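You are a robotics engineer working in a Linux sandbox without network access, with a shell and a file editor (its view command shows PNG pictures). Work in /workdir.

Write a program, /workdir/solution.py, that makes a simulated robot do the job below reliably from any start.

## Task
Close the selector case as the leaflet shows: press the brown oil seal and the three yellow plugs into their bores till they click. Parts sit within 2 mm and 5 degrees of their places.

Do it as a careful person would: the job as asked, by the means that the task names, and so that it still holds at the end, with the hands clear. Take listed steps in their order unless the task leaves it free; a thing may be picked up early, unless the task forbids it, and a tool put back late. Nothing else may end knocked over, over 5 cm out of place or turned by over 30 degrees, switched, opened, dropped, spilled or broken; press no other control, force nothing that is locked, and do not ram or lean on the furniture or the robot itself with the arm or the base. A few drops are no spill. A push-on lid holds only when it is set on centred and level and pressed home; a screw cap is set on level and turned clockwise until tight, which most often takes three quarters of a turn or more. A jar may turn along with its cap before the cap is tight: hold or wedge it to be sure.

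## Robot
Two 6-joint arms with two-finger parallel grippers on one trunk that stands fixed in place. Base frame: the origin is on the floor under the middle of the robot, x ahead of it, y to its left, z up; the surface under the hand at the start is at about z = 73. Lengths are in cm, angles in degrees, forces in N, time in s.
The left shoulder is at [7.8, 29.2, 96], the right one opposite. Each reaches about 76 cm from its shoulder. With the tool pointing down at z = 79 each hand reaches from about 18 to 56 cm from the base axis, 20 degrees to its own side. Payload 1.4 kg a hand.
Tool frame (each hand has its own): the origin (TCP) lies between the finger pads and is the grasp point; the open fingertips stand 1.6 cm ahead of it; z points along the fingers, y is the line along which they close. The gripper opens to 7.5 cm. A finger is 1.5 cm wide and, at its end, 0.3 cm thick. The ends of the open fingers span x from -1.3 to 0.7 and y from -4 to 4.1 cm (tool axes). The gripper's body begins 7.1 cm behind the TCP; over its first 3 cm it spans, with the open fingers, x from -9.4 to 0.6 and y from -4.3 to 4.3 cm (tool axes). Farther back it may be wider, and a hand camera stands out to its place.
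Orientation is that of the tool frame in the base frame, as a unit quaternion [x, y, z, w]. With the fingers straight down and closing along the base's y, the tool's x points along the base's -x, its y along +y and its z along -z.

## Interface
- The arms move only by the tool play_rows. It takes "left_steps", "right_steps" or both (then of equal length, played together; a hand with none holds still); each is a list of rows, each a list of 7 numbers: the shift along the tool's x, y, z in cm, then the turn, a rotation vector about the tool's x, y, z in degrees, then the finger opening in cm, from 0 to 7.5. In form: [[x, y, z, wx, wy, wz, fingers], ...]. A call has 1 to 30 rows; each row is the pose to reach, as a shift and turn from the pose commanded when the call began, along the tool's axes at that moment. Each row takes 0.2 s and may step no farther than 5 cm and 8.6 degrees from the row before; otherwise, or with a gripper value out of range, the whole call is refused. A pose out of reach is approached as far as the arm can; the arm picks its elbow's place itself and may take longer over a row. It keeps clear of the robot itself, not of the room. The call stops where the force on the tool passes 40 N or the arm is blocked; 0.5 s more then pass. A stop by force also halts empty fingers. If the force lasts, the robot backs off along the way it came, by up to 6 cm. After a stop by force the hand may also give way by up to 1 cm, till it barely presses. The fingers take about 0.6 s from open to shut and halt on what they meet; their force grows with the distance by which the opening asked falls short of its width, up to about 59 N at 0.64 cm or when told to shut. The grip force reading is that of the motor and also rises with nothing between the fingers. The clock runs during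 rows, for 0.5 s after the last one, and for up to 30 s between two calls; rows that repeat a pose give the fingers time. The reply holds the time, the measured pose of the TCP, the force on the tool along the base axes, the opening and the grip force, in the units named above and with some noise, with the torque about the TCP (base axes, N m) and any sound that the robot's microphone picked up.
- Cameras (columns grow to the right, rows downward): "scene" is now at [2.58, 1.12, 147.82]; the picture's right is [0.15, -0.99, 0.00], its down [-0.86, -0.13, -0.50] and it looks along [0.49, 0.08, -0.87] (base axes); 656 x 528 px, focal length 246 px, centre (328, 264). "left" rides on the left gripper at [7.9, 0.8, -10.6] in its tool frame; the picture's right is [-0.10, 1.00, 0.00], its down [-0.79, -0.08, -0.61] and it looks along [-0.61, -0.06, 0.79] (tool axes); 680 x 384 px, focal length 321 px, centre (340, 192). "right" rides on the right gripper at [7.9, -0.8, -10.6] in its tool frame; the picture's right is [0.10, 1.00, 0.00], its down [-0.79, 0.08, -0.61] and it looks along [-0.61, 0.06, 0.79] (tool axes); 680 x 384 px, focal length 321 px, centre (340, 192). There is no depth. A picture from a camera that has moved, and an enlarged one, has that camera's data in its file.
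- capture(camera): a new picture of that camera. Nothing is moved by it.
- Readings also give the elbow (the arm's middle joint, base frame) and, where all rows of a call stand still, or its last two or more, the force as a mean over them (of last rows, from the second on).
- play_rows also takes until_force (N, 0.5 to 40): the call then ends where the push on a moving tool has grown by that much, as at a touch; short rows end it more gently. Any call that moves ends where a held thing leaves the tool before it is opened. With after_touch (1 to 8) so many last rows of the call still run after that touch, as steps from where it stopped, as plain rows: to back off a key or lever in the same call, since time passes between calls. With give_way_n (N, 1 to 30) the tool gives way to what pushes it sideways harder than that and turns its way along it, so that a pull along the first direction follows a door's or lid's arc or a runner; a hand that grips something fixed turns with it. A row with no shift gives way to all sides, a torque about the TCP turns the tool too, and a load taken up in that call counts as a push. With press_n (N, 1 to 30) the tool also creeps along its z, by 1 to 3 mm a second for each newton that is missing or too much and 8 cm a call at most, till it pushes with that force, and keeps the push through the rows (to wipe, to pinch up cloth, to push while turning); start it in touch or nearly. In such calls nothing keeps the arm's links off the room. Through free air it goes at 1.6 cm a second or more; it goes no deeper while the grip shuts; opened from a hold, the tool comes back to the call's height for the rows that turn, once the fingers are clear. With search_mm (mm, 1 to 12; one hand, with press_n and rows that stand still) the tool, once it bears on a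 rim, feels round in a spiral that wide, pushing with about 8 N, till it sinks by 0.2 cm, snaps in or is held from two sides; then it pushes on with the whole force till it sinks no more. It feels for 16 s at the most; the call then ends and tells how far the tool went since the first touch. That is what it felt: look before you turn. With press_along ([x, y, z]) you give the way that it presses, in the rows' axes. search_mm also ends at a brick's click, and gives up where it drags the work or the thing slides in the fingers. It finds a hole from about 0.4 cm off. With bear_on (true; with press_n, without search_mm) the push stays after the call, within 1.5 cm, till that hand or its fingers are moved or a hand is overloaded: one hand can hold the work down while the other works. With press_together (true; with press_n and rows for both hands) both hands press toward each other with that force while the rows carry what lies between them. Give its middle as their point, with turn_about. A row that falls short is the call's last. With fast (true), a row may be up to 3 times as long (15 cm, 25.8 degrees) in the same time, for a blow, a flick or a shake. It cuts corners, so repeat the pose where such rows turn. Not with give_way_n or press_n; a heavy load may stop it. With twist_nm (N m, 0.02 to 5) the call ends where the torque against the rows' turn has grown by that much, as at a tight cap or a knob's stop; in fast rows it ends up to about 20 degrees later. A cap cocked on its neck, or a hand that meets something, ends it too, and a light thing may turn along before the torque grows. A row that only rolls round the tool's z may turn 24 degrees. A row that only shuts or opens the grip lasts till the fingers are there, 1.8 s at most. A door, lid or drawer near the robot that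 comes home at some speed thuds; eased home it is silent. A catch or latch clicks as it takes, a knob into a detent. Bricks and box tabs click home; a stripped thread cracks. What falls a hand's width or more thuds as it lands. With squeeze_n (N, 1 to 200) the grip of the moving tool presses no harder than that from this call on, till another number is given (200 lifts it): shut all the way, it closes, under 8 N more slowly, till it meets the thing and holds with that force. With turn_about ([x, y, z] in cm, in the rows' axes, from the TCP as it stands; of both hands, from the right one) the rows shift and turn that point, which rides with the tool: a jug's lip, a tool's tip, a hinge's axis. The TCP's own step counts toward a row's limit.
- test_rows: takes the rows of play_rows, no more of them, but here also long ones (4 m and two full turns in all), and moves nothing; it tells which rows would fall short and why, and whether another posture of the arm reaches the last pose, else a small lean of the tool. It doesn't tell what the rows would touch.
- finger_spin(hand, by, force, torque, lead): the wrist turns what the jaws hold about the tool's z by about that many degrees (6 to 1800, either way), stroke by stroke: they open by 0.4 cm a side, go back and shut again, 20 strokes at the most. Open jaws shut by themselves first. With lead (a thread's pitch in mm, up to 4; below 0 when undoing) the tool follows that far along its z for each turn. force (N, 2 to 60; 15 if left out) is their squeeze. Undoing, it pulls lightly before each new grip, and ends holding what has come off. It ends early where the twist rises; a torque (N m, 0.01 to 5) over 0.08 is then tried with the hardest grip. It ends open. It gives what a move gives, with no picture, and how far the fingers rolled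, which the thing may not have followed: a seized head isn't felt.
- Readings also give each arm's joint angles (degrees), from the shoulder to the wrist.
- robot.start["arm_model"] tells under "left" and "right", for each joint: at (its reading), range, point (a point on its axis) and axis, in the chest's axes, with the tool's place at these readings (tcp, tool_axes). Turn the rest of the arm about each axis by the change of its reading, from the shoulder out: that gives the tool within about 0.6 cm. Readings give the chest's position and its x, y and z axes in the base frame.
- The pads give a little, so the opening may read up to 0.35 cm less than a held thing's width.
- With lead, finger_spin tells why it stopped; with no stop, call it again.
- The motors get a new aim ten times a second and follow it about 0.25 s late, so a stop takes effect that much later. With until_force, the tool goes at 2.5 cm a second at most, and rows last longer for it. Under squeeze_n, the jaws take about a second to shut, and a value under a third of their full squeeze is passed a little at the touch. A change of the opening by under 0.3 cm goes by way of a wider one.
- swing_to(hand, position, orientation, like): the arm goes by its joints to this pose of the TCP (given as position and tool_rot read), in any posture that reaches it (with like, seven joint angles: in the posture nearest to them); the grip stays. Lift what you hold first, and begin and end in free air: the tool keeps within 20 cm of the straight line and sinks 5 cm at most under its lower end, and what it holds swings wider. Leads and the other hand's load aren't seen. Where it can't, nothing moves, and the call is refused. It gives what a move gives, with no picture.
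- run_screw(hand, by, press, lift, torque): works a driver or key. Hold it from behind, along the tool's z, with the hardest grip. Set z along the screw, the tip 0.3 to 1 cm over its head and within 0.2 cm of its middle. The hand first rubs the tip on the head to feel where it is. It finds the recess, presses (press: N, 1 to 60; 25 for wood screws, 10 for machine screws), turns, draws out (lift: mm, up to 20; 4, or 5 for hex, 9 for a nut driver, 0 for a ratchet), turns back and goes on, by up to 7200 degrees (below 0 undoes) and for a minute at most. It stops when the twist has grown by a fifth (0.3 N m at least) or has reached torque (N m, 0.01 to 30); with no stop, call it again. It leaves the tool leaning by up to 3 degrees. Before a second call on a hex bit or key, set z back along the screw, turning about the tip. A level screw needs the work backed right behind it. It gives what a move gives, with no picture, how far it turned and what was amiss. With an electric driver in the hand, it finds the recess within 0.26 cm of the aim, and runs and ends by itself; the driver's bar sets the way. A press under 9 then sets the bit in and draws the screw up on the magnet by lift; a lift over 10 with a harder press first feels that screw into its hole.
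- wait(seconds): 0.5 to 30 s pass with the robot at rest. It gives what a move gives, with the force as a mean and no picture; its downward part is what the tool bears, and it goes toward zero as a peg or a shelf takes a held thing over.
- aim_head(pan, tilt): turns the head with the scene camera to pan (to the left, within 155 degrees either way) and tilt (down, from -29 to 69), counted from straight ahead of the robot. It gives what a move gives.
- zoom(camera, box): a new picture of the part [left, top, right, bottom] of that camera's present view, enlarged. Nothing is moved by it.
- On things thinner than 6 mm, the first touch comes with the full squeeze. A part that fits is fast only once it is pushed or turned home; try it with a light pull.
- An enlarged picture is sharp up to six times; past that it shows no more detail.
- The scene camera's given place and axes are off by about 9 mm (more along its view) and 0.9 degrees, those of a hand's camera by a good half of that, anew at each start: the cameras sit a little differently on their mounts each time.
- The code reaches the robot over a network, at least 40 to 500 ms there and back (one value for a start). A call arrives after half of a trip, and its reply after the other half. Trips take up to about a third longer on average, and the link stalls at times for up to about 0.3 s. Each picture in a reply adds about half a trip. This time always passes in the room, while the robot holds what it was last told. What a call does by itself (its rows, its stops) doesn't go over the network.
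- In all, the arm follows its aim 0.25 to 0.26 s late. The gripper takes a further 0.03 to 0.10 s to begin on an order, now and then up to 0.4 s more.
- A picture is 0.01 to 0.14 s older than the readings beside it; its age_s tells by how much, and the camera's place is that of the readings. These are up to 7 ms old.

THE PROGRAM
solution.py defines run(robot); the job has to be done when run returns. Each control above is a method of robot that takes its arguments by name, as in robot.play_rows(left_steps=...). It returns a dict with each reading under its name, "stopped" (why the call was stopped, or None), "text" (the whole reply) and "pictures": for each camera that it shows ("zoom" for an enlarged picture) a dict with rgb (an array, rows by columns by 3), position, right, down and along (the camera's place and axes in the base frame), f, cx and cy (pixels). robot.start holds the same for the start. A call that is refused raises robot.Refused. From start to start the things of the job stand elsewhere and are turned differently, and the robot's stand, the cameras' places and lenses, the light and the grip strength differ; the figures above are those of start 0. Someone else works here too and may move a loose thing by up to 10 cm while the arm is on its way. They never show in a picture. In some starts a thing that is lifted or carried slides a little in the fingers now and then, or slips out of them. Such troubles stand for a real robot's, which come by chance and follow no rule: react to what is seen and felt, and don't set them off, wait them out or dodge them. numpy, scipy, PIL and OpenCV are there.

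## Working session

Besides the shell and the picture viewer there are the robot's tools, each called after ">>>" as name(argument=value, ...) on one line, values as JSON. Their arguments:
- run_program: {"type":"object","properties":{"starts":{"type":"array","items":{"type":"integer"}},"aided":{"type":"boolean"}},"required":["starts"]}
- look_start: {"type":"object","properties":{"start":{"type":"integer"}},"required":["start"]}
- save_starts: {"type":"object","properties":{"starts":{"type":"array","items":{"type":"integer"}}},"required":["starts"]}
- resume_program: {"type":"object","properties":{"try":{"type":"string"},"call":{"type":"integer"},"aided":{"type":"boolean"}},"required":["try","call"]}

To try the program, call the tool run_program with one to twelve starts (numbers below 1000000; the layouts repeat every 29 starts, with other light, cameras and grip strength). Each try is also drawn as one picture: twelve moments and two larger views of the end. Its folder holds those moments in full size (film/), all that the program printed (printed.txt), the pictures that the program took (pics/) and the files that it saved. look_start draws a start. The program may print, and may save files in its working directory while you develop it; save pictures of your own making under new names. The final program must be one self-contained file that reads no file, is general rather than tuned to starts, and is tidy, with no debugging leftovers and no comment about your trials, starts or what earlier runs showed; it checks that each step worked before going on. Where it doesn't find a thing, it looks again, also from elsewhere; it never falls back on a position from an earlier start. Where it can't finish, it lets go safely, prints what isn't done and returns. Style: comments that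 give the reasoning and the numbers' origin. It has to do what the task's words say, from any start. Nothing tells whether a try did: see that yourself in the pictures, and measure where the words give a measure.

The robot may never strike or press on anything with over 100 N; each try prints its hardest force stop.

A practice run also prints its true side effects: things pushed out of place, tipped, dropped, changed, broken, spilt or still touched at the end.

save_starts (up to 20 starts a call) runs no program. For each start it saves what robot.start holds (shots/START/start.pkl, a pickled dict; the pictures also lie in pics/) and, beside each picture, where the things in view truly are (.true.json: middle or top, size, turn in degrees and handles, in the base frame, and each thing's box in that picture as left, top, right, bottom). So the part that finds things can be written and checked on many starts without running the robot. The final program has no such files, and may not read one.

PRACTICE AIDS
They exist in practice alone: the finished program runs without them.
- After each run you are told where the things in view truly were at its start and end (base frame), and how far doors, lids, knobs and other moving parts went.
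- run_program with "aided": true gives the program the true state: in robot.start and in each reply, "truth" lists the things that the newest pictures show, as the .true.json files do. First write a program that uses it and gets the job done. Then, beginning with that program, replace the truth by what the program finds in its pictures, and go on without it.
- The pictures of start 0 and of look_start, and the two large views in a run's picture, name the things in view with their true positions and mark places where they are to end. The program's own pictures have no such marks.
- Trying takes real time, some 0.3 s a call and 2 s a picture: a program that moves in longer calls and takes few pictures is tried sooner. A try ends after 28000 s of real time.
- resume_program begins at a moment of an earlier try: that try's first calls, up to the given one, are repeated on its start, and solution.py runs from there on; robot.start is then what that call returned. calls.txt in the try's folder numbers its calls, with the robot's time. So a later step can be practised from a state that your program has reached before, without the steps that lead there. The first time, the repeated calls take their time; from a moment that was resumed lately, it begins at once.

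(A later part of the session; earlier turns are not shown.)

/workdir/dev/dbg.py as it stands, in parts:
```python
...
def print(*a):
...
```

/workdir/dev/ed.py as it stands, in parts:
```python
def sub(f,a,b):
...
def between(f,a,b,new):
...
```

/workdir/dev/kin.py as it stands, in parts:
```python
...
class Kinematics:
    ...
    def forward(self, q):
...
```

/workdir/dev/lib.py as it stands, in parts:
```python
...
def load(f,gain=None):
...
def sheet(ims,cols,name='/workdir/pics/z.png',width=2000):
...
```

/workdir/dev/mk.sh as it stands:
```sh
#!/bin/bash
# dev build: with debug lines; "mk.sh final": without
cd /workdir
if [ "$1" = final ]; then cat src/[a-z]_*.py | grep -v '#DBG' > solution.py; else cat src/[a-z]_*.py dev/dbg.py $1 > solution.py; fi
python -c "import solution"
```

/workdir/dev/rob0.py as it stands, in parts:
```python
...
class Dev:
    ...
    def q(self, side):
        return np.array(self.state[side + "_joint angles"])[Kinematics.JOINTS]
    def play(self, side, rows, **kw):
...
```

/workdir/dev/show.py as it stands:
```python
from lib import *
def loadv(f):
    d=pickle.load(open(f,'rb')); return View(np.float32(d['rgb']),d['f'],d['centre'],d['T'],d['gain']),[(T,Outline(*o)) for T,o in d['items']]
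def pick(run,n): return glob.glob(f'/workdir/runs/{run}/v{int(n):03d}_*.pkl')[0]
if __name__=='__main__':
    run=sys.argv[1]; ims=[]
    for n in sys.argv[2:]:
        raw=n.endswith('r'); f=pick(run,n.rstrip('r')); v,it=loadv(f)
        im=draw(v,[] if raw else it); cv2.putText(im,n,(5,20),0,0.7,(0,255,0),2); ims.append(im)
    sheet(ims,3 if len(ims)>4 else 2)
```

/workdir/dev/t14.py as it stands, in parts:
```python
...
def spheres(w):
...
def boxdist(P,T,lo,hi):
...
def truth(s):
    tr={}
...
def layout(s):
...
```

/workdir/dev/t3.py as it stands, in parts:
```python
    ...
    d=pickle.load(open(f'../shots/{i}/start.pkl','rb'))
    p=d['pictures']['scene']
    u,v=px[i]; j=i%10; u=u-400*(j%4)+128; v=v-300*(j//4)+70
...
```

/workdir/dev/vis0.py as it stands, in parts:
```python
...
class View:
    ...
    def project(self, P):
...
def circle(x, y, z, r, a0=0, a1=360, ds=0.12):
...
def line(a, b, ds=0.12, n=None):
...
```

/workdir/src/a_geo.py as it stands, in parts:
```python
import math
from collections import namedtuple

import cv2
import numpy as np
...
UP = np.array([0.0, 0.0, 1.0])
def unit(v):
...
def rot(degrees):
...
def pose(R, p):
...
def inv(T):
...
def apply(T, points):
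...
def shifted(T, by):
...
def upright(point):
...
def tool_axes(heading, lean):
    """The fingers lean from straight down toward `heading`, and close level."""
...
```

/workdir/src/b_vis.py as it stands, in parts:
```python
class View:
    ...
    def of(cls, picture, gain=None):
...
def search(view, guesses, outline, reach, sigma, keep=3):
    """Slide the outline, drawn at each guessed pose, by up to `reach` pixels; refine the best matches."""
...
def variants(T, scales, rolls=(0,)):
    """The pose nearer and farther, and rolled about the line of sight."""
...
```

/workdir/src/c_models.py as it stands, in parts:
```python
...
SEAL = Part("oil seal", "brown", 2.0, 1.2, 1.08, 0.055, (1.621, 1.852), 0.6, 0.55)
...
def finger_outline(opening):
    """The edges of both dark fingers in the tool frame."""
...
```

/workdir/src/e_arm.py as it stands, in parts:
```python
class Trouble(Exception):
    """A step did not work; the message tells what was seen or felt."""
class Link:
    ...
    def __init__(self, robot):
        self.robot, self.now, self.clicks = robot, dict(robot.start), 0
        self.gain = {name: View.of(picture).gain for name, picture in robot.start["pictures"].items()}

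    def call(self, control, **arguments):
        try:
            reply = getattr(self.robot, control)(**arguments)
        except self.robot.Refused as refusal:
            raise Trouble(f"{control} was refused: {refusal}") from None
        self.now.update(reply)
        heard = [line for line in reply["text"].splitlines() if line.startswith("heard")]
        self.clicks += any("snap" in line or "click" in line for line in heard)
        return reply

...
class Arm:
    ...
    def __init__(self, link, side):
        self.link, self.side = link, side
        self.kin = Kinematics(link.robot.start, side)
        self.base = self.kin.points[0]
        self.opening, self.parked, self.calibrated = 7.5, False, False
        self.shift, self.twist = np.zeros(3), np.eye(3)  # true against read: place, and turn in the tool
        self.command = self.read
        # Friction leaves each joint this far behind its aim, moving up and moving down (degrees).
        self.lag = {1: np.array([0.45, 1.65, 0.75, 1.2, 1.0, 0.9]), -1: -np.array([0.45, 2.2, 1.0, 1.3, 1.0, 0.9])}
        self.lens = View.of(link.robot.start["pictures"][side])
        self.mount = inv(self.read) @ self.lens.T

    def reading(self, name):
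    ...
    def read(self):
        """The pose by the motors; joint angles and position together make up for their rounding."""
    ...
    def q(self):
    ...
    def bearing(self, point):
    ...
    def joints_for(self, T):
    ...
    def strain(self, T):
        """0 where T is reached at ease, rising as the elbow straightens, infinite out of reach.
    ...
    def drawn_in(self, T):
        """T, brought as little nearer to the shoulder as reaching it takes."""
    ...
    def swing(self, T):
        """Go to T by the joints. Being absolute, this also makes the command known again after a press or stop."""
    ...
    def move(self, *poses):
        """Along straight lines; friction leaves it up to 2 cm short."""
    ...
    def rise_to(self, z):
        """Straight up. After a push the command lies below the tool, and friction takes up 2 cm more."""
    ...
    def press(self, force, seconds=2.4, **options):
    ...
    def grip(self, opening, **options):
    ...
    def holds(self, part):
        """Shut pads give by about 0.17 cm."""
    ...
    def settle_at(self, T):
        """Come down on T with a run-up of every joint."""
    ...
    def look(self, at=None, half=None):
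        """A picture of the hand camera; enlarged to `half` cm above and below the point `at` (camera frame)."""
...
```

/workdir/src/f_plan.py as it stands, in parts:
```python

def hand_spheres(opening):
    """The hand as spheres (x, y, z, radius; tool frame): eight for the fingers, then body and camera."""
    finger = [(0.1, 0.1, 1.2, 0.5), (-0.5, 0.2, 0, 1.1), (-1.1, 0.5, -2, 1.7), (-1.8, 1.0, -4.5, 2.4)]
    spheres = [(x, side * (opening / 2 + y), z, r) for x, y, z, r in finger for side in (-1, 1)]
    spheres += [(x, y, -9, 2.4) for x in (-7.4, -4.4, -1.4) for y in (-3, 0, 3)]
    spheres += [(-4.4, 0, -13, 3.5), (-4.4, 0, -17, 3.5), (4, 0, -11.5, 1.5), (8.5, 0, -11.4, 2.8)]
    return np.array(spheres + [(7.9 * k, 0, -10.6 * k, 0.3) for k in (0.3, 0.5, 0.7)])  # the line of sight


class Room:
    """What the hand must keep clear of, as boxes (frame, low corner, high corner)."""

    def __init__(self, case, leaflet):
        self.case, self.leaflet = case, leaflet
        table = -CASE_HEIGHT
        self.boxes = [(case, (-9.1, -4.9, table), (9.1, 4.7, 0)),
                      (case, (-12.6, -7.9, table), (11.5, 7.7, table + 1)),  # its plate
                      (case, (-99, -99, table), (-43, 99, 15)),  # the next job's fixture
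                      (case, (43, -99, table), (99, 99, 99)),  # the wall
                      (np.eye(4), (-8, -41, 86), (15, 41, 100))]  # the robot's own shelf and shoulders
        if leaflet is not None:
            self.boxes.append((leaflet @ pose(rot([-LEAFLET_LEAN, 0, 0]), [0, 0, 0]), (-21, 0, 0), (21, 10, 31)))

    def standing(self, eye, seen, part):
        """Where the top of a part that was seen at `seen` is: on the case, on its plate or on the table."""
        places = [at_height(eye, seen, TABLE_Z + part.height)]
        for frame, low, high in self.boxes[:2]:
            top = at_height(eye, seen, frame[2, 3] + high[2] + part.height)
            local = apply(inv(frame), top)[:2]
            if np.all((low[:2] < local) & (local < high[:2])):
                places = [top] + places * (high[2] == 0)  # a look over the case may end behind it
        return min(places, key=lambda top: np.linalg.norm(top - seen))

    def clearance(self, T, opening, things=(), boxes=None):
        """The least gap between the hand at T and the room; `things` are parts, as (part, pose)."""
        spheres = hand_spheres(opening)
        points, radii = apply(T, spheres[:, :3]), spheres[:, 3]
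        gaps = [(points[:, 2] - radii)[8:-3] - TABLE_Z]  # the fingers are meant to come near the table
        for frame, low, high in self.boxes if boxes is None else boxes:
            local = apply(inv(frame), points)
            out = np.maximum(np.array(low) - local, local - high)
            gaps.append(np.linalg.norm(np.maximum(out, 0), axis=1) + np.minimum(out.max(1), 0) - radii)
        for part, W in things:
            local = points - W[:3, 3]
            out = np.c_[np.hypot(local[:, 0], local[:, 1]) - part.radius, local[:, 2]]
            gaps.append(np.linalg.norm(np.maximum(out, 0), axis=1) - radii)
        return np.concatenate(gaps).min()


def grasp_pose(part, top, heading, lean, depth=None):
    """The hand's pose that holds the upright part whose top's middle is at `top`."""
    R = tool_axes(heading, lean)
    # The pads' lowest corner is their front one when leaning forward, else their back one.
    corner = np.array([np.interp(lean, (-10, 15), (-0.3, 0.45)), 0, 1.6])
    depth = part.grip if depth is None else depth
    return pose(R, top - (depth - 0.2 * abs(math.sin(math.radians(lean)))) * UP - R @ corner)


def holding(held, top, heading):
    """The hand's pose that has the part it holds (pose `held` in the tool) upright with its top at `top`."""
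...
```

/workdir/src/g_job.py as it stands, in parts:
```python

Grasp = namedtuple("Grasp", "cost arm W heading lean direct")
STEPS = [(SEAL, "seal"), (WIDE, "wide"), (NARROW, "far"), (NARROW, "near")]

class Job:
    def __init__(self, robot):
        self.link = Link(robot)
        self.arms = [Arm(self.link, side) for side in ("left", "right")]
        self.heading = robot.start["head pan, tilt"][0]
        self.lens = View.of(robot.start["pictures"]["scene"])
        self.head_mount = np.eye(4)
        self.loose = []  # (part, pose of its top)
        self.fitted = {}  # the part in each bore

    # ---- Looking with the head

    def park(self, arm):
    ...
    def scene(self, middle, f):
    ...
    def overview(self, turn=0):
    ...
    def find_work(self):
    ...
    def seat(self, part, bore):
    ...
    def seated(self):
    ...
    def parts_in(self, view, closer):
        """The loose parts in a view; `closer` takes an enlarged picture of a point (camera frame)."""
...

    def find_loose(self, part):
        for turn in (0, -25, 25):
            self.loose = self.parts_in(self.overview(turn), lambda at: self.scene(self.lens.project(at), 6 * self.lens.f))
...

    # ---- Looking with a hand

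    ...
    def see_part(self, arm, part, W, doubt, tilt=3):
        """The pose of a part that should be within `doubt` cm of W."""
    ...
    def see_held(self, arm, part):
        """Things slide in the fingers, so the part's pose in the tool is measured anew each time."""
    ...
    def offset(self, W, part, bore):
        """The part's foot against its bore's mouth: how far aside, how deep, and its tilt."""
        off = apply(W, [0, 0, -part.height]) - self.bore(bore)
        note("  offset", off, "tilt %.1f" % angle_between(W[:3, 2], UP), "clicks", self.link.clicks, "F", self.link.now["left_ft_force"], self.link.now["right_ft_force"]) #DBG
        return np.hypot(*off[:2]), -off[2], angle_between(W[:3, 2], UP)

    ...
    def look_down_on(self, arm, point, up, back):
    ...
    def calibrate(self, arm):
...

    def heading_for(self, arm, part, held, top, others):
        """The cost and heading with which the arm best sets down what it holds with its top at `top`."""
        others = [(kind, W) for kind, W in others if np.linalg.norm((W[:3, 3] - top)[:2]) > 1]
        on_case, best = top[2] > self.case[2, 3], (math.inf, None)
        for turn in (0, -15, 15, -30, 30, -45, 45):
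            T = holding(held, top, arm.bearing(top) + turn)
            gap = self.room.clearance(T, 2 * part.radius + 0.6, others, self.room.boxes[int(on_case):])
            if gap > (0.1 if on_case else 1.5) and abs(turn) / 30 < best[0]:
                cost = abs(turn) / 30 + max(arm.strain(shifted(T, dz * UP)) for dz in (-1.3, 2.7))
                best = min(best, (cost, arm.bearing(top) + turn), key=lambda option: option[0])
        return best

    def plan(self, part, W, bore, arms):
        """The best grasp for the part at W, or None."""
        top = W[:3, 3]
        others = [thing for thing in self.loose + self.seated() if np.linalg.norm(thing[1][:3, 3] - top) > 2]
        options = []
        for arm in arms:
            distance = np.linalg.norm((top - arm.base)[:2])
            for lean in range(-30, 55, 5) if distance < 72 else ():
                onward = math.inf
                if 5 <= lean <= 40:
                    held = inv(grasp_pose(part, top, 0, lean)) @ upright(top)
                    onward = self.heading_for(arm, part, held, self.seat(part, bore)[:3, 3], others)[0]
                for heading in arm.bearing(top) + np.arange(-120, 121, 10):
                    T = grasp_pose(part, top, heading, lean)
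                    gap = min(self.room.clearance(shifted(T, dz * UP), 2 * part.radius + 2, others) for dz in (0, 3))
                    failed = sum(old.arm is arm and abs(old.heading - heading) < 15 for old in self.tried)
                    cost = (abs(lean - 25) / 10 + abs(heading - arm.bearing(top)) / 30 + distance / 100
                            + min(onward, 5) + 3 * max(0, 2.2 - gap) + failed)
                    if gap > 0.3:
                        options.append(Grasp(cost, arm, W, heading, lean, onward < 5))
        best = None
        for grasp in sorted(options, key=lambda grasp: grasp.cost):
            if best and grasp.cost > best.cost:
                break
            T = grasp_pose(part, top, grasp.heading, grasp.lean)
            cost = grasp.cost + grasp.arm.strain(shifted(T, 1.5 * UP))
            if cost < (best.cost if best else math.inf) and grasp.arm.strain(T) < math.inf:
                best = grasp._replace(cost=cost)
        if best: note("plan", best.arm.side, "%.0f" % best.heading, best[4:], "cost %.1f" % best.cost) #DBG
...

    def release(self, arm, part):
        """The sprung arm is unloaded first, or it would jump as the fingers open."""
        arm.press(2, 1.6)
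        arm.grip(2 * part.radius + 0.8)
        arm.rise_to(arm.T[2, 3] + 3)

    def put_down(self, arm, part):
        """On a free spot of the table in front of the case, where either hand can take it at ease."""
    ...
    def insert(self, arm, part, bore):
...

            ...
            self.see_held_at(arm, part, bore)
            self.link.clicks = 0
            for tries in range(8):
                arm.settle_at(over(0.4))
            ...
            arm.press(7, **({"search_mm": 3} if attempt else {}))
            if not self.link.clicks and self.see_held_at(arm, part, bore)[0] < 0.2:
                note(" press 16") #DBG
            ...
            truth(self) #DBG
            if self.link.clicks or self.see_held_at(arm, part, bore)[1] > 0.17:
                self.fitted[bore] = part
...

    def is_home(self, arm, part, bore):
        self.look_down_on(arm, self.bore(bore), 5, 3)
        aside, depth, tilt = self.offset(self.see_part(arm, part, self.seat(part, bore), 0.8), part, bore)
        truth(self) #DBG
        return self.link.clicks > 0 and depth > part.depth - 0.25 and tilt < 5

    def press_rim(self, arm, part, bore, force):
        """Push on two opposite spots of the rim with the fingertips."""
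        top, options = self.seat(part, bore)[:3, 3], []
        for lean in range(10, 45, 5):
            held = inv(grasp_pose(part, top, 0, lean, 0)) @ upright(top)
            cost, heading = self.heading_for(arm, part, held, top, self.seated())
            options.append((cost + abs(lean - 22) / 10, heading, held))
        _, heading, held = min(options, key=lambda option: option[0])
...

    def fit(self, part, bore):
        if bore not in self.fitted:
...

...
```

```bash
cd /workdir/dev; cp -r ../src ../src_v2; cat > /tmp/p1.py <<'E'
import sys; sys.path.insert(0,'/workdir/dev')
from ed import *
sub('e_arm.py','''        self.robot, self.now, self.clicks = robot, dict(robot.start), 0
''','''        self.robot, self.now = robot, dict(robot.start)
        self.snaps = self.pops = 0
''')
sub('e_arm.py','''        heard = [line for line in reply["text"].splitlines() if line.startswith("heard")]
        self.clicks += any("snap" in line or "click" in line for line in heard)
''','''        heard = " ".join(line for line in reply["text"].splitlines() if line.startswith("heard"))
        self.snaps += heard.count("snap") + heard.count("click")
        self.pops += heard.count("pop")
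''')
sub('e_arm.py','''        self.opening, self.parked, self.calibrated = 7.5, False, False
''','''        self.opening, self.parked, self.calibrated = 7.5, False, False
        self.held = None  # the pose in the tool of the part that it holds
''')
between('f_plan.py','def hand_spheres','class Room','''def beads(*corners, radius=0.3):
    """Spheres (x, y, z, radius) strung along a line, 1.2 cm apart at most."""
    corners = np.array(corners, float)
    pieces = [np.linspace(a, b, int(np.linalg.norm(b - a) / 1.2) + 2) for a, b in zip(corners, corners[1:])]
    return np.insert(np.concatenate(pieces), 3, radius, axis=1)


FINGER = np.r_[beads((0.4, 0.1, 1.4), (0.4, 0.5, -1), (0.4, 1.8, -4), (0.4, 2.1, -6.5)),
               beads((-0.3, 0.1, 1.4), (-1.5, 0.3, 0.1), (-3.1, 0.8, -3), (-7.5, 2, -6.3))]
BODY = np.r_[beads((0.3, 4, -7.4), (0.3, -4, -7.4), (-9.1, -4, -7.4), (-9.1, 4, -7.4), (0.3, 4, -7.4)),
             beads((0.3, 4, -8.6), (0.3, -4, -8.6)), beads((-4.4, 0, -11), (-4.4, 0, -18), radius=3.3)]


def hand_spheres(arm, opening):
    """The hand as spheres in the tool frame, with the camera, its stalk and its line of sight to the fingertips."""
    eye, camera = arm.mount[:3, 3], apply(arm.mount, [0, 0, -1.4])
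    return np.concatenate([(FINGER + [0, opening / 2, 0, 0]) * [1, side, 1, 1] for side in (-1, 1)] + [
        BODY, [[*camera, 1.8]], beads(camera, (-1.5, 0, -12), radius=0.7), beads(eye, (0, 0, 1), radius=0)])


''')
between('f_plan.py','    def clearance','        for frame, low','''    def clearance(self, T, spheres, things=(), boxes=None):
        """The least gap between the hand at T and the room; `things` are parts, as (part, pose)."""
        points, radii, gaps = apply(T, spheres[:, :3]), spheres[:, 3], []
''')
sub('f_plan.py','''def grasp_pose(part, top, heading, lean, depth=None):
    """The hand's pose that holds the upright part whose top's middle is at `top`."""''','''def grasp_pose(top, depth, heading, lean, aside=0):
    """The hand's pose whose pads reach `depth` below the point `top`, which lies `aside` of their middle."""''')
sub('f_plan.py','''(-0.3, 0.45)), 0, 1.6])
    depth = part.grip if depth is None else depth
''','''(-0.3, 0.45)), aside, 1.6])
''')
sub('f_plan.py','''(case, (-9.1, -4.9, table), (9.1, 4.7, 0)),''','''(case, (-9.2, -4.7, table), (9.0, 4.5, 0)),''')

sub('g_job.py','''Grasp = namedtuple("Grasp", "cost arm W heading lean direct")
''','''class Grasp(namedtuple("Grasp", "cost arm part W heading lean aside direct")):
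    """How to take the part at W; `direct` tells whether it can go into its bore as it is then held."""

    @property
    def goal(self):
        return grasp_pose(self.W[:3, 3], self.part.grip, self.heading, self.lean, self.aside)

    @property
    def opening(self):
        return min(7.5, 2 * (self.part.radius + abs(self.aside) + 1))


''')
sub('g_job.py','''        self.fitted = {}  # the part in each bore
''','''        self.fitted = {}  # the part in each bore
        self.case = self.room = self.arm = None
''')
between('g_job.py','    def find_loose','    # ---- Looking with a hand','''    def views(self):
        """Pictures of the table, each with a way to enlarge a point of it: from the head, then from the hands."""
        def closer(at):
            return self.scene(self.lens.project(at), 6 * self.lens.f)

        for turn in (0, -25, 25):
            yield self.overview(turn), closer
        for arm in sorted(self.arms, key=lambda arm: np.linalg.norm(arm.base - self.case[:3, 3])):
            self.calibrate(arm)
            for turn, distance in ((0, 48), (-30, 40), (30, 40), (0, 28)):
                heading = arm.bearing(self.case[:3, 3]) + turn
                T = pose(tool_axes(heading, 0), np.r_[arm.base[:2], 100] + distance * rot([0, 0, heading])[:, 0])
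                if arm.strain(T) < 3 and self.room.clearance(T, hand_spheres(arm, 7.5)) > 4:
                    arm.swing(T)
                    yield arm.look(), lambda at: arm.look(at, 5)
            yield self.overview(), closer  # with this arm out of its usual place
            self.park(arm)

    def find_loose(self, part):
        for view, closer in self.views():
            self.loose = self.parts_in(view, closer)
            if any(kind is part for kind, _ in self.loose):
                for arm in self.arms:
                    self.park(arm)
                return
        raise Trouble(f"no loose {part.name} was found")

''')
between('g_job.py','    def heading_for','    def release','''    def heading_for(self, arm, part, held, top, others):
        """The cost and heading with which the arm best sets down what it holds with its top at `top`."""
        others = [(kind, W) for kind, W in others if np.linalg.norm((W[:3, 3] - top)[:2]) > 1]
        on_case, best = top[2] > self.case[2, 3], (math.inf, None)
        hand = hand_spheres(arm, 2 * part.radius + 0.6)
        for turn in (0, -15, 15, -30, 30, -45, 45):
            T = holding(held, top, arm.bearing(top) + turn)
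            gap = self.room.clearance(T, hand, others, self.room.boxes[int(on_case):])
            if gap > (0.3 if on_case else 2) and abs(turn) / 30 < best[0]:
                cost = abs(turn) / 30 + max(arm.strain(shifted(T, dz * UP)) for dz in (-1.3, 2.7))
                best = min(best, (cost, arm.bearing(top) + turn), key=lambda option: option[0])
        return best

    def plan(self, part, W, bore, arms, tried):
        """The best grasp for the part at W, or None."""
        top = W[:3, 3]
        others = [thing for thing in self.loose + self.seated() if np.linalg.norm(thing[1][:3, 3] - top) > 2]
        options, most = [], 3.1 - part.radius  # wide open, the nearer finger still has 0.65 cm to spare
        for arm in arms:
            distance = np.linalg.norm((top - arm.base)[:2])
            for lean in range(-30, 51, 4) if distance < 72 else ():
                onward = math.inf
                if 5 <= lean <= 40:
                    held = inv(grasp_pose(top, part.grip, 0, lean)) @ upright(top)
                    onward = self.heading_for(arm, part, held, self.seat(part, bore)[:3, 3], others)[0]
                for turn, aside in product(range(-120, 121, 6), (0, -most, most)):
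                    heading = arm.bearing(top) + turn
                    cost = (abs(lean - 26) / 10 + abs(turn) / 30 + distance / 100 + min(onward, 4) + 1.5 * bool(aside)
                            + sum(old.arm is arm and abs(old.heading - heading) < 15 for old in tried))
                    options.append(Grasp(cost, arm, part, W, heading, lean, aside, onward < 4))
        best, least = None, math.inf
        for grasp in sorted(options, key=lambda grasp: grasp.cost):
            if grasp.cost > least:
                break
            hand, T = hand_spheres(grasp.arm, grasp.opening), grasp.goal
            gap = min(self.room.clearance(shifted(T, dz * UP), hand, others) for dz in (0, 3, 8))
            cost = grasp.cost + 4 * max(0, 2.2 - gap)
            if gap > 0.2 and cost < least:
                cost += grasp.arm.strain(T)
                if cost < least:
                    best, least = grasp._replace(cost=cost), cost
                    bgap = gap #DBG
        if best: note("plan", best.arm.side, "h %.0f lean %d aside %.1f" % best[4:7], "direct" * int(best.direct), "cost %.1f gap %.1f elbow %.0f" % (best.cost, bgap, best.arm.joints_for(best.goal)[2])) #DBG
        return best

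    # ---- Handling

    def approach(self, part, bore, tried):
        """Find the part, choose a grasp, and bring that hand's camera over it."""
        self.find_loose(part)
        grasps = [self.plan(part, W, bore, self.arms, tried) for kind, W in self.loose if kind is part]
        grasp = min(filter(None, grasps), key=lambda grasp: grasp.cost, default=None)
        if not grasp:
            raise Trouble(f"no grasp reaches the {part.name}")
        tried.append(grasp)
        self.loose = [thing for thing in self.loose if thing[1] is not grasp.W]
        arm = self.arm = grasp.arm
        self.calibrate(arm)
        arm.grip(grasp.opening)
        T = grasp._replace(lean=min(grasp.lean, 30), aside=0).goal
        arm.swing(arm.drawn_in(shifted(T, 6 * unit((T @ arm.mount - grasp.W)[:3, 3]) + 9 * UP)))
        W = self.see_part(arm, part, grasp.W, 3)
        if np.linalg.norm((W - grasp.W)[:3, 3]) > 2:
            raise Trouble(f"the {part.name} has been moved")
        return grasp._replace(W=W)

    def pick(self, grasp):
        arm, part = grasp.arm, grasp.part
        arm.move(*(arm.drawn_in(shifted(grasp.goal, dz * UP)) for dz in (8, 3)))
        arm.settle_at(shifted(grasp.goal, 1.5 * UP))
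        for tries in range(7):
            grasp = grasp._replace(W=self.see_part(arm, part, grasp.W, 1.5))
            miss = rot([0, 0, -grasp.heading]) @ (arm.T - grasp.goal)[:3, 3]
            note("  grasp err", miss, "F", arm.reading("ft_force"), "elbow %.0f" % arm.q[2]) #DBG
            if np.all(np.abs(miss) < np.array([0.2, 0.3, 0.12]) * (1 if tries < 4 else 1.6)):
                break
            arm.settle_at(grasp.goal)
        else:
            raise Trouble(f"the fingers did not come to rest around the {part.name}")
        arm.held = inv(arm.T) @ grasp.W
        arm.held[1, 3] = 0  # the fingers push it to their middle
        arm.grip(0)
        note("  width", arm.reading("width"), arm.reading("finger_force")) #DBG
        self.see_held(arm, part)
        rise = self.case[2, 3] + 5.5 + part.height - grasp.W[2, 3]
        arm.move(*(arm.drawn_in(shifted(grasp.goal, dz * UP)) for dz in (3, rise / 2 + 1.5, rise)))
        self.see_held(arm, part)

''')
sub('g_job.py','''            self.link.clicks = 0
''','''            self.link.snaps = self.link.pops = 0
''')
sub('g_job.py','if not self.link.clicks and','if not self.link.snaps and')
sub('g_job.py','if self.link.clicks or','if self.link.snaps or')
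sub('g_job.py','"clicks", self.link.clicks,','"clicks", self.link.snaps - self.link.pops,')
between('g_job.py','    def is_home','    def press_rim','''    def is_home(self, arm, part, bore):
        self.look_down_on(arm, self.bore(bore), 5, 3)
        try:
            W = self.see_part(arm, part, self.seat(part, bore), 0.8)
        except Trouble:
            if self.link.snaps <= self.link.pops:
                del self.fitted[bore]  # it is to be looked for again
            raise
        _, depth, tilt = self.offset(W, part, bore)
        truth(self) #DBG
        return self.link.snaps > self.link.pops and depth > part.depth - 0.25 and tilt < 5

''')
sub('g_job.py','''            held = inv(grasp_pose(part, top, 0, lean, 0)) @ upright(top)''','''            held = inv(grasp_pose(top, 0, 0, lean)) @ upright(top)''')
sub('g_job.py','abs(lean - 22) / 10, heading','abs(lean - 20) / 5, heading')
sub('g_job.py','''        arm.press(2, 1.6)
        arm.rise_to(arm.T[2, 3] + 2.5)
''','''        arm.press(2, 1.6)
        arm.opening = 2 * part.radius + 0.8
        arm.rise_to(arm.T[2, 3] + 2.5)
''')
between('g_job.py','    def fit(self',None,'''    def press_home(self, part, bore):
        for force in (16, 22, 28):
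            if self.is_home(self.arm, part, bore):
                return
            # After a pop it is not known which part has come loose, so each is pressed till one clicks.
            for name in reversed(self.fitted):
                if name == bore or self.link.pops and self.link.snaps <= self.link.pops:
                    self.press_rim(self.arm, self.fitted[name], name, force)
        if not self.is_home(self.arm, part, bore):
            raise Trouble(f"the {part.name} did not click")

    def clear_away(self, part):
        for arm in self.arms:
            if not arm.parked:
                arm.rise_to(self.case[2, 3] + 6.5)
                if arm.holds(part):
                    self.put_down(arm, part)
                    arm.rise_to(self.case[2, 3] + 6.5)
                self.park(arm)

    def fit(self, part, bore):
        """One step of the leaflet; tells whether it is done. Each attempt begins with empty hands and a new look."""
        tried = []
        for _ in range(7):
            try:
                self.clear_away(part)
                if bore not in self.fitted:
                    grasp = self.approach(part, bore, tried)
                    self.pick(grasp)
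                    if not grasp.direct:
                        continue
                    self.insert(self.arm, part, bore)
                self.press_home(part, bore)
                return True
            except Trouble as trouble:
                print("TROUBLE", trouble)
                truth(self, 0) #DBG
        return False


def run(robot):
    job, todo = Job(robot), list(STEPS)
    part = SEAL
    try:
        for arm in job.arms:
            job.park(arm)
        job.find_work()
        for part, bore in STEPS:
            note("==", part.name, bore, "t=%.0f" % job.link.now["time"]) #DBG
            if not job.fit(part, bore):
                break
            todo.remove((part, bore))
        job.clear_away(part)
    except Trouble as trouble:
        print("TROUBLE", trouble)
    for part, bore in todo:
        print("NOT DONE", part.name, bore)
    note("END", list(job.fitted), "t=%.0f" % job.link.now["time"]) #DBG
''')
sub('a_geo.py','from collections import namedtuple\n','from collections import namedtuple\nfrom itertools import product\n')
E
python /tmp/p1.py && ./mk.sh && cat > t17.py <<'E'
from t14 import *
for _f in ['/workdir/src/g_job.py']: exec(compile(open(_f).read(),_f,'exec'))
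note=print
class R:
    class Refused(Exception): pass
for s in map(int,sys.argv[1:]):
    C,L,tr=layout(s); r=R(); r.start=pickle.load(open(f'../shots/{s}/start.pkl','rb'))
    job=Job(r); job.case=C; job.room=Room(C,L)
    job.loose=[(p,upright([c[0],c[1],73+p.height])) for c,p in tr.items()]
    for part,bore in STEPS:
        t=time.time(); print(s,bore,end=': ')
        gs=[job.plan(part,W,bore,job.arms,[]) for k,W in job.loose if k is part]
        g=min(filter(None,gs),key=lambda g:g.cost,default=None)
        if not g: print('NONE'); continue
        if time.time()-t>2: print('    time %.1f'%(time.time()-t))
        job.loose=[x for x in job.loose if x[1] is not g.W]; job.fitted[bore]=part
E
python t17.py 1 3 5 13 15 18
```

```text
1 seal: plan left h -21 lean 30 aside 0.0 direct cost 0.8 gap 4.1 elbow 122
    time 2.5
1 wide: plan right h 33 lean 38 aside 0.0 direct cost 13.1 gap 0.3 elbow 30
    time 24.9
1 far: plan right h 7 lean 26 aside 0.0 direct cost 0.5 gap 6.1 elbow 94
plan right h 33 lean 26 aside 0.0 direct cost 0.4 gap 3.2 elbow 116
    time 3.7
1 near: plan right h 7 lean 26 aside 0.0 direct cost 0.5 gap 6.1 elbow 94
3 seal: plan left h -13 lean 26 aside 0.0 direct cost 0.4 gap 4.2 elbow 119
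    time 2.4
3 wide: plan left h -10 lean 26 aside 0.0 direct cost 0.5 gap 5.4 elbow 98
3 far: plan right h 49 lean 30 aside 0.0 direct cost 0.8 gap 7.3 elbow 122
    time 53.8
3 near: NONE
5 seal: plan right h 26 lean 26 aside 0.0 direct cost 0.3 gap 6.0 elbow 138
    time 2.4
5 wide: plan right h 70 lean 26 aside 0.0 direct cost 2.2 gap 2.5 elbow 163
    time 2.6
5 far: plan right h -23 lean 6 aside 0.0 direct cost 5.3 gap 1.5 elbow 85
plan right h 20 lean 26 aside 0.0 direct cost 1.5 gap 2.3 elbow 82
5 near: plan right h -23 lean 6 aside 0.0 direct cost 5.3 gap 1.5 elbow 85
13 seal: plan left h -25 lean 18 aside 1.1 direct cost 4.5 gap 1.9 elbow 112
    time 3.4
13 wide: plan left h 25 lean 22 aside -1.4 direct cost 8.0 gap 0.8 elbow 117
    time 2.1
13 far: plan left h -90 lean 26 aside 0.0 direct cost 3.7 gap 2.0 elbow 162
plan left h 2 lean 26 aside 0.0 direct cost 0.7 gap 2.3 elbow 85
    time 3.4
13 near: plan left h -90 lean 26 aside 0.0 direct cost 3.7 gap 2.0 elbow 162
    time 3.1
15 seal: plan left h -15 lean 30 aside 0.0 direct cost 0.8 gap 7.3 elbow 124
    time 2.4
15 wide: plan left h -5 lean 38 aside 0.0 direct cost 4.0 gap 7.1 elbow 40
    time 3.5
15 far: plan right h 52 lean 26 aside 0.0 direct cost 1.6 gap 2.4 elbow 113
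plan right h 43 lean 26 aside 0.0 direct cost 0.4 gap 7.1 elbow 116
    time 5.9
15 near: plan right h 52 lean 26 aside 0.0 direct cost 1.6 gap 2.4 elbow 113
    time 2.0
18 seal: plan left h -27 lean 38 aside 0.0 direct cost 5.0 gap 1.7 elbow 55
    time 3.9
18 wide: plan left h -22 lean 26 aside 0.0 direct cost 0.4 gap 2.5 elbow 125
    time 2.4
18 far: plan left h -28 lean 26 aside 0.0 direct cost 0.5 gap 3.0 elbow 82
plan left h -7 lean 38 aside 0.0 direct cost 3.9 gap 2.2 elbow 45
    time 8.7
18 near: plan left h -7 lean 38 aside 0.0 direct cost 3.9 gap 2.2 elbow 45
    time 6.5
```

```bash
cd /workdir/dev; nproc; cat > t18.py <<'E'
from t14 import *
for _f in ['/workdir/src/g_job.py']: exec(compile(open(_f).read(),_f,'exec'))
class R:
    class Refused(Exception): pass
s=int(sys.argv[1])
C,L,tr=layout(s); r=R(); r.start=pickle.load(open(f'../shots/{s}/start.pkl','rb'))
job=Job(r); room=Room(C,L); arm=job.arms[int(sys.argv[2])]
c,part=max(tr.items(),key=lambda x:apply(inv(C),x[0])[1]); top=np.array([c[0],c[1],73+part.height])
print(top,arm.bearing(top))
t=time.time(); arm.joints_for(grasp_pose(top,.6,arm.bearing(top),45)); print('ik',time.time()-t)
t=time.time(); h=hand_spheres(arm,5); print('hs',time.time()-t,len(h))
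t=time.time(); room.clearance(grasp_pose(top,.6,arm.bearing(top),45),h); print('cl',time.time()-t)
for aside in (0,3.1-part.radius,part.radius-3.1):
  res=[]
  for lean in range(34,56,2):
    for turn in range(-40,41,3):
        g=Grasp(0,arm,part,upright(top),arm.bearing(top)+turn,lean,aside,0); h=hand_spheres(arm,g.opening); T=g.goal
        gap=room.clearance(T,h)
        if gap<-0.3: continue
        q=arm.joints_for(T)
        if q is None: continue
        P=apply(T,h[:,:3]); D=np.array([boxdist(P,*o)-h[:,3] for o in room.boxes]); b,i=np.unravel_index(D.argmin(),D.shape)
        res.append((min(gap,1.5)+min(q[2],45)/20,'lean %d turn %d gap %.1f elbow %.0f box %d'%(lean,turn,gap,q[2],b),h[i]))
  print('aside',aside)
  for x in sorted(res,key=lambda x:-x[0])[:6]: print('  ',*x[1:])
E
python t18.py 3 1; python t18.py 3 0;  python t18.py 1 1
```

```text
2
[65.4  0.1 74.7] 26.87914414788446
ik 0.0028998851776123047
hs 0.00021195411682128906 123
cl 0.0005061626434326172
aside 0
   lean 52 turn 29 gap -0.2 elbow 46 box 0 [ 0.3  4.  -7.4  0.3]
   lean 50 turn 29 gap -0.1 elbow 41 box 0 [ 0.3  4.  -7.4  0.3]
   lean 52 turn 32 gap -0.2 elbow 42 box 0 [ 0.3  4.  -8.6  0.3]
   lean 50 turn 32 gap 0.0 elbow 36 box 0 [ 0.3  4.  -8.6  0.3]
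   lean 46 turn 14 gap -0.3 elbow 43 box 0 [  4.21  -0.5  -11.86   0.7 ]
   lean 54 turn 38 gap -0.1 elbow 37 box 0 [ 0.3  4.  -8.6  0.3]
aside 1.85
   lean 54 turn 26 gap -0.1 elbow 46 box 0 [ 0.4   5.85 -6.5   0.3 ]
   lean 54 turn 29 gap 0.0 elbow 42 box 0 [ 0.4   5.85 -6.5   0.3 ]
   lean 52 turn 23 gap -0.2 elbow 45 box 0 [ 0.4   5.85 -6.5   0.3 ]
   lean 46 turn 8 gap -0.1 elbow 42 box 0 [ 0.4   5.85 -6.5   0.3 ]
   lean 48 turn 11 gap -0.2 elbow 46 box 0 [ 0.4   5.85 -6.5   0.3 ]
   lean 48 turn 14 gap -0.2 elbow 44 box 0 [ 0.4   5.85 -6.5   0.3 ]
aside -1.85
[65.4  0.1 74.7] -26.712878791546196
ik 0.003952503204345703
hs 0.0002529621124267578 123
cl 0.0004439353942871094
aside 0
   lean 52 turn -31 gap -0.2 elbow 45 box 0 [ 0.3 -4.  -8.6  0.3]
   lean 50 turn -28 gap -0.3 elbow 43 box 0 [ 0.3 -4.  -7.4  0.3]
   lean 50 turn -31 gap -0.1 elbow 39 box 0 [ 0.3 -4.  -7.4  0.3]
   lean 52 turn -34 gap -0.2 elbow 40 box 0 [ 0.3 -4.  -8.6  0.3]
   lean 50 turn -34 gap 0.0 elbow 34 box 0 [ 0.3 -4.  -8.6  0.3]
   lean 48 turn -28 gap -0.1 elbow 37 box 0 [ 0.3 -4.  -7.4  0.3]
aside 1.85
aside -1.85
   lean 52 turn -25 gap -0.1 elbow 43 box 0 [ 0.4  -5.85 -6.5   0.3 ]
   lean 50 turn -19 gap -0.2 elbow 46 box 0 [ 0.4  -5.85 -6.5   0.3 ]
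   lean 52 turn -22 gap -0.3 elbow 47 box 0 [ 0.4  -5.85 -6.5   0.3 ]
   lean 50 turn -22 gap -0.1 elbow 42 box 0 [ 0.4  -5.85 -6.5   0.3 ]
   lean 52 turn -28 gap 0.0 elbow 39 box 0 [ 0.4  -5.85 -6.5   0.3 ]
   lean 54 turn -28 gap -0.3 elbow 44 box 1 [  8.88   0.86 -11.7    1.8 ]
[66.6 -7.2 74.7] 20.61731187413246
ik 0.0026738643646240234
hs 0.00023508071899414062 123
cl 0.0004391670227050781
aside 0
   lean 42 turn 17 gap 1.0 elbow 44 box 0 [ 0.4  4.8 -6.5  0.3]
   lean 42 turn 20 gap 1.0 elbow 42 box 0 [ 0.4  4.8 -6.5  0.3]
   lean 44 turn 23 gap 0.8 elbow 46 box 0 [ 0.4  4.8 -6.5  0.3]
   lean 44 turn 17 gap 0.8 elbow 50 box 0 [ 0.4  4.8 -6.5  0.3]
   lean 44 turn 20 gap 0.8 elbow 48 box 0 [ 0.4  4.8 -6.5  0.3]
   lean 48 turn 35 gap 0.8 elbow 44 box 0 [ 0.3  4.  -8.6  0.3]
aside 1.4000000000000001
   lean 42 turn 11 gap 1.2 elbow 44 box 0 [ 0.4   5.85 -6.5   0.3 ]
   lean 44 turn 11 gap 1.1 elbow 50 box 0 [ 0.4   5.85 -6.5   0.3 ]
   lean 42 turn 14 gap 1.2 elbow 42 box 0 [ 0.4   5.85 -6.5   0.3 ]
   lean 44 turn 8 gap 1.0 elbow 52 box 0 [ 5.97 -0.54 -7.73  0.  ]
   lean 44 turn 14 gap 1.0 elbow 48 box 0 [ 0.4   5.85 -6.5   0.3 ]
   lean 40 turn 11 gap 1.4 elbow 37 box 0 [ 0.4   5.85 -6.5   0.3 ]
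aside -1.4000000000000001
   lean 38 turn 17 gap -0.2 elbow 33 box 0 [ 0.4   5.85 -6.5   0.3 ]
   lean 38 turn 20 gap -0.2 elbow 32 box 0 [ 0.4   5.85 -6.5   0.3 ]
   lean 38 turn 23 gap -0.2 elbow 29 box 0 [ 0.4   5.85 -6.5   0.3 ]
   lean 38 turn 26 gap -0.2 elbow 26 box 0 [ 0.4   5.85 -6.5   0.3 ]
   lean 38 turn 29 gap -0.2 elbow 19 box 0 [ 0.4   5.85 -6.5   0.3 ]
   lean 36 turn 14 gap -0.2 elbow 18 box 0 [ 5.97 -0.54 -7.73  0.  ]
```

```bash
cd /workdir/dev; cat > /tmp/h2.py <<'E'
import sys; sys.path.insert(0,'/workdir/dev')
from show import *
st=pickle.load(open('/workdir/shots/3/start.pkl','rb'))
ims=[]
for side in ('left','right'):
    kin=Kinematics(st,side); v=View.of(st['pictures'][side])
    T0=kin.forward(np.array(st[side+'_joint angles'])[Kinematics.JOINTS])[0]; mount=inv(T0)@v.T
    fit=search(v,variants(inv(mount),(0.92,0.96,1,1.04,1.08)),finger_outline(7.5),45,(1,0.7))
    S=3
    im=cv2.resize(np.uint8(np.clip(255*(v.rgb/255)**0.5,0,255)),None,fx=S,fy=S,interpolation=cv2.INTER_CUBIC)
    for z in range(-9,2):
        for y in np.arange(-7,7.1,1):
            u=(v.project(apply(fit.T,[0.65,y,z]))+.5)*S-.5; cv2.circle(im,(int(u[0]),int(u[1])),3,(255,0,0),-1)
            if y==0: cv2.putText(im,str(z),(int(u[0])+5,int(u[1])),0,0.7,(255,255,0),2)
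    ims.append(im[480:])
sheet(ims,1)
E
python /tmp/h2.py
```

```text
(no output)
```

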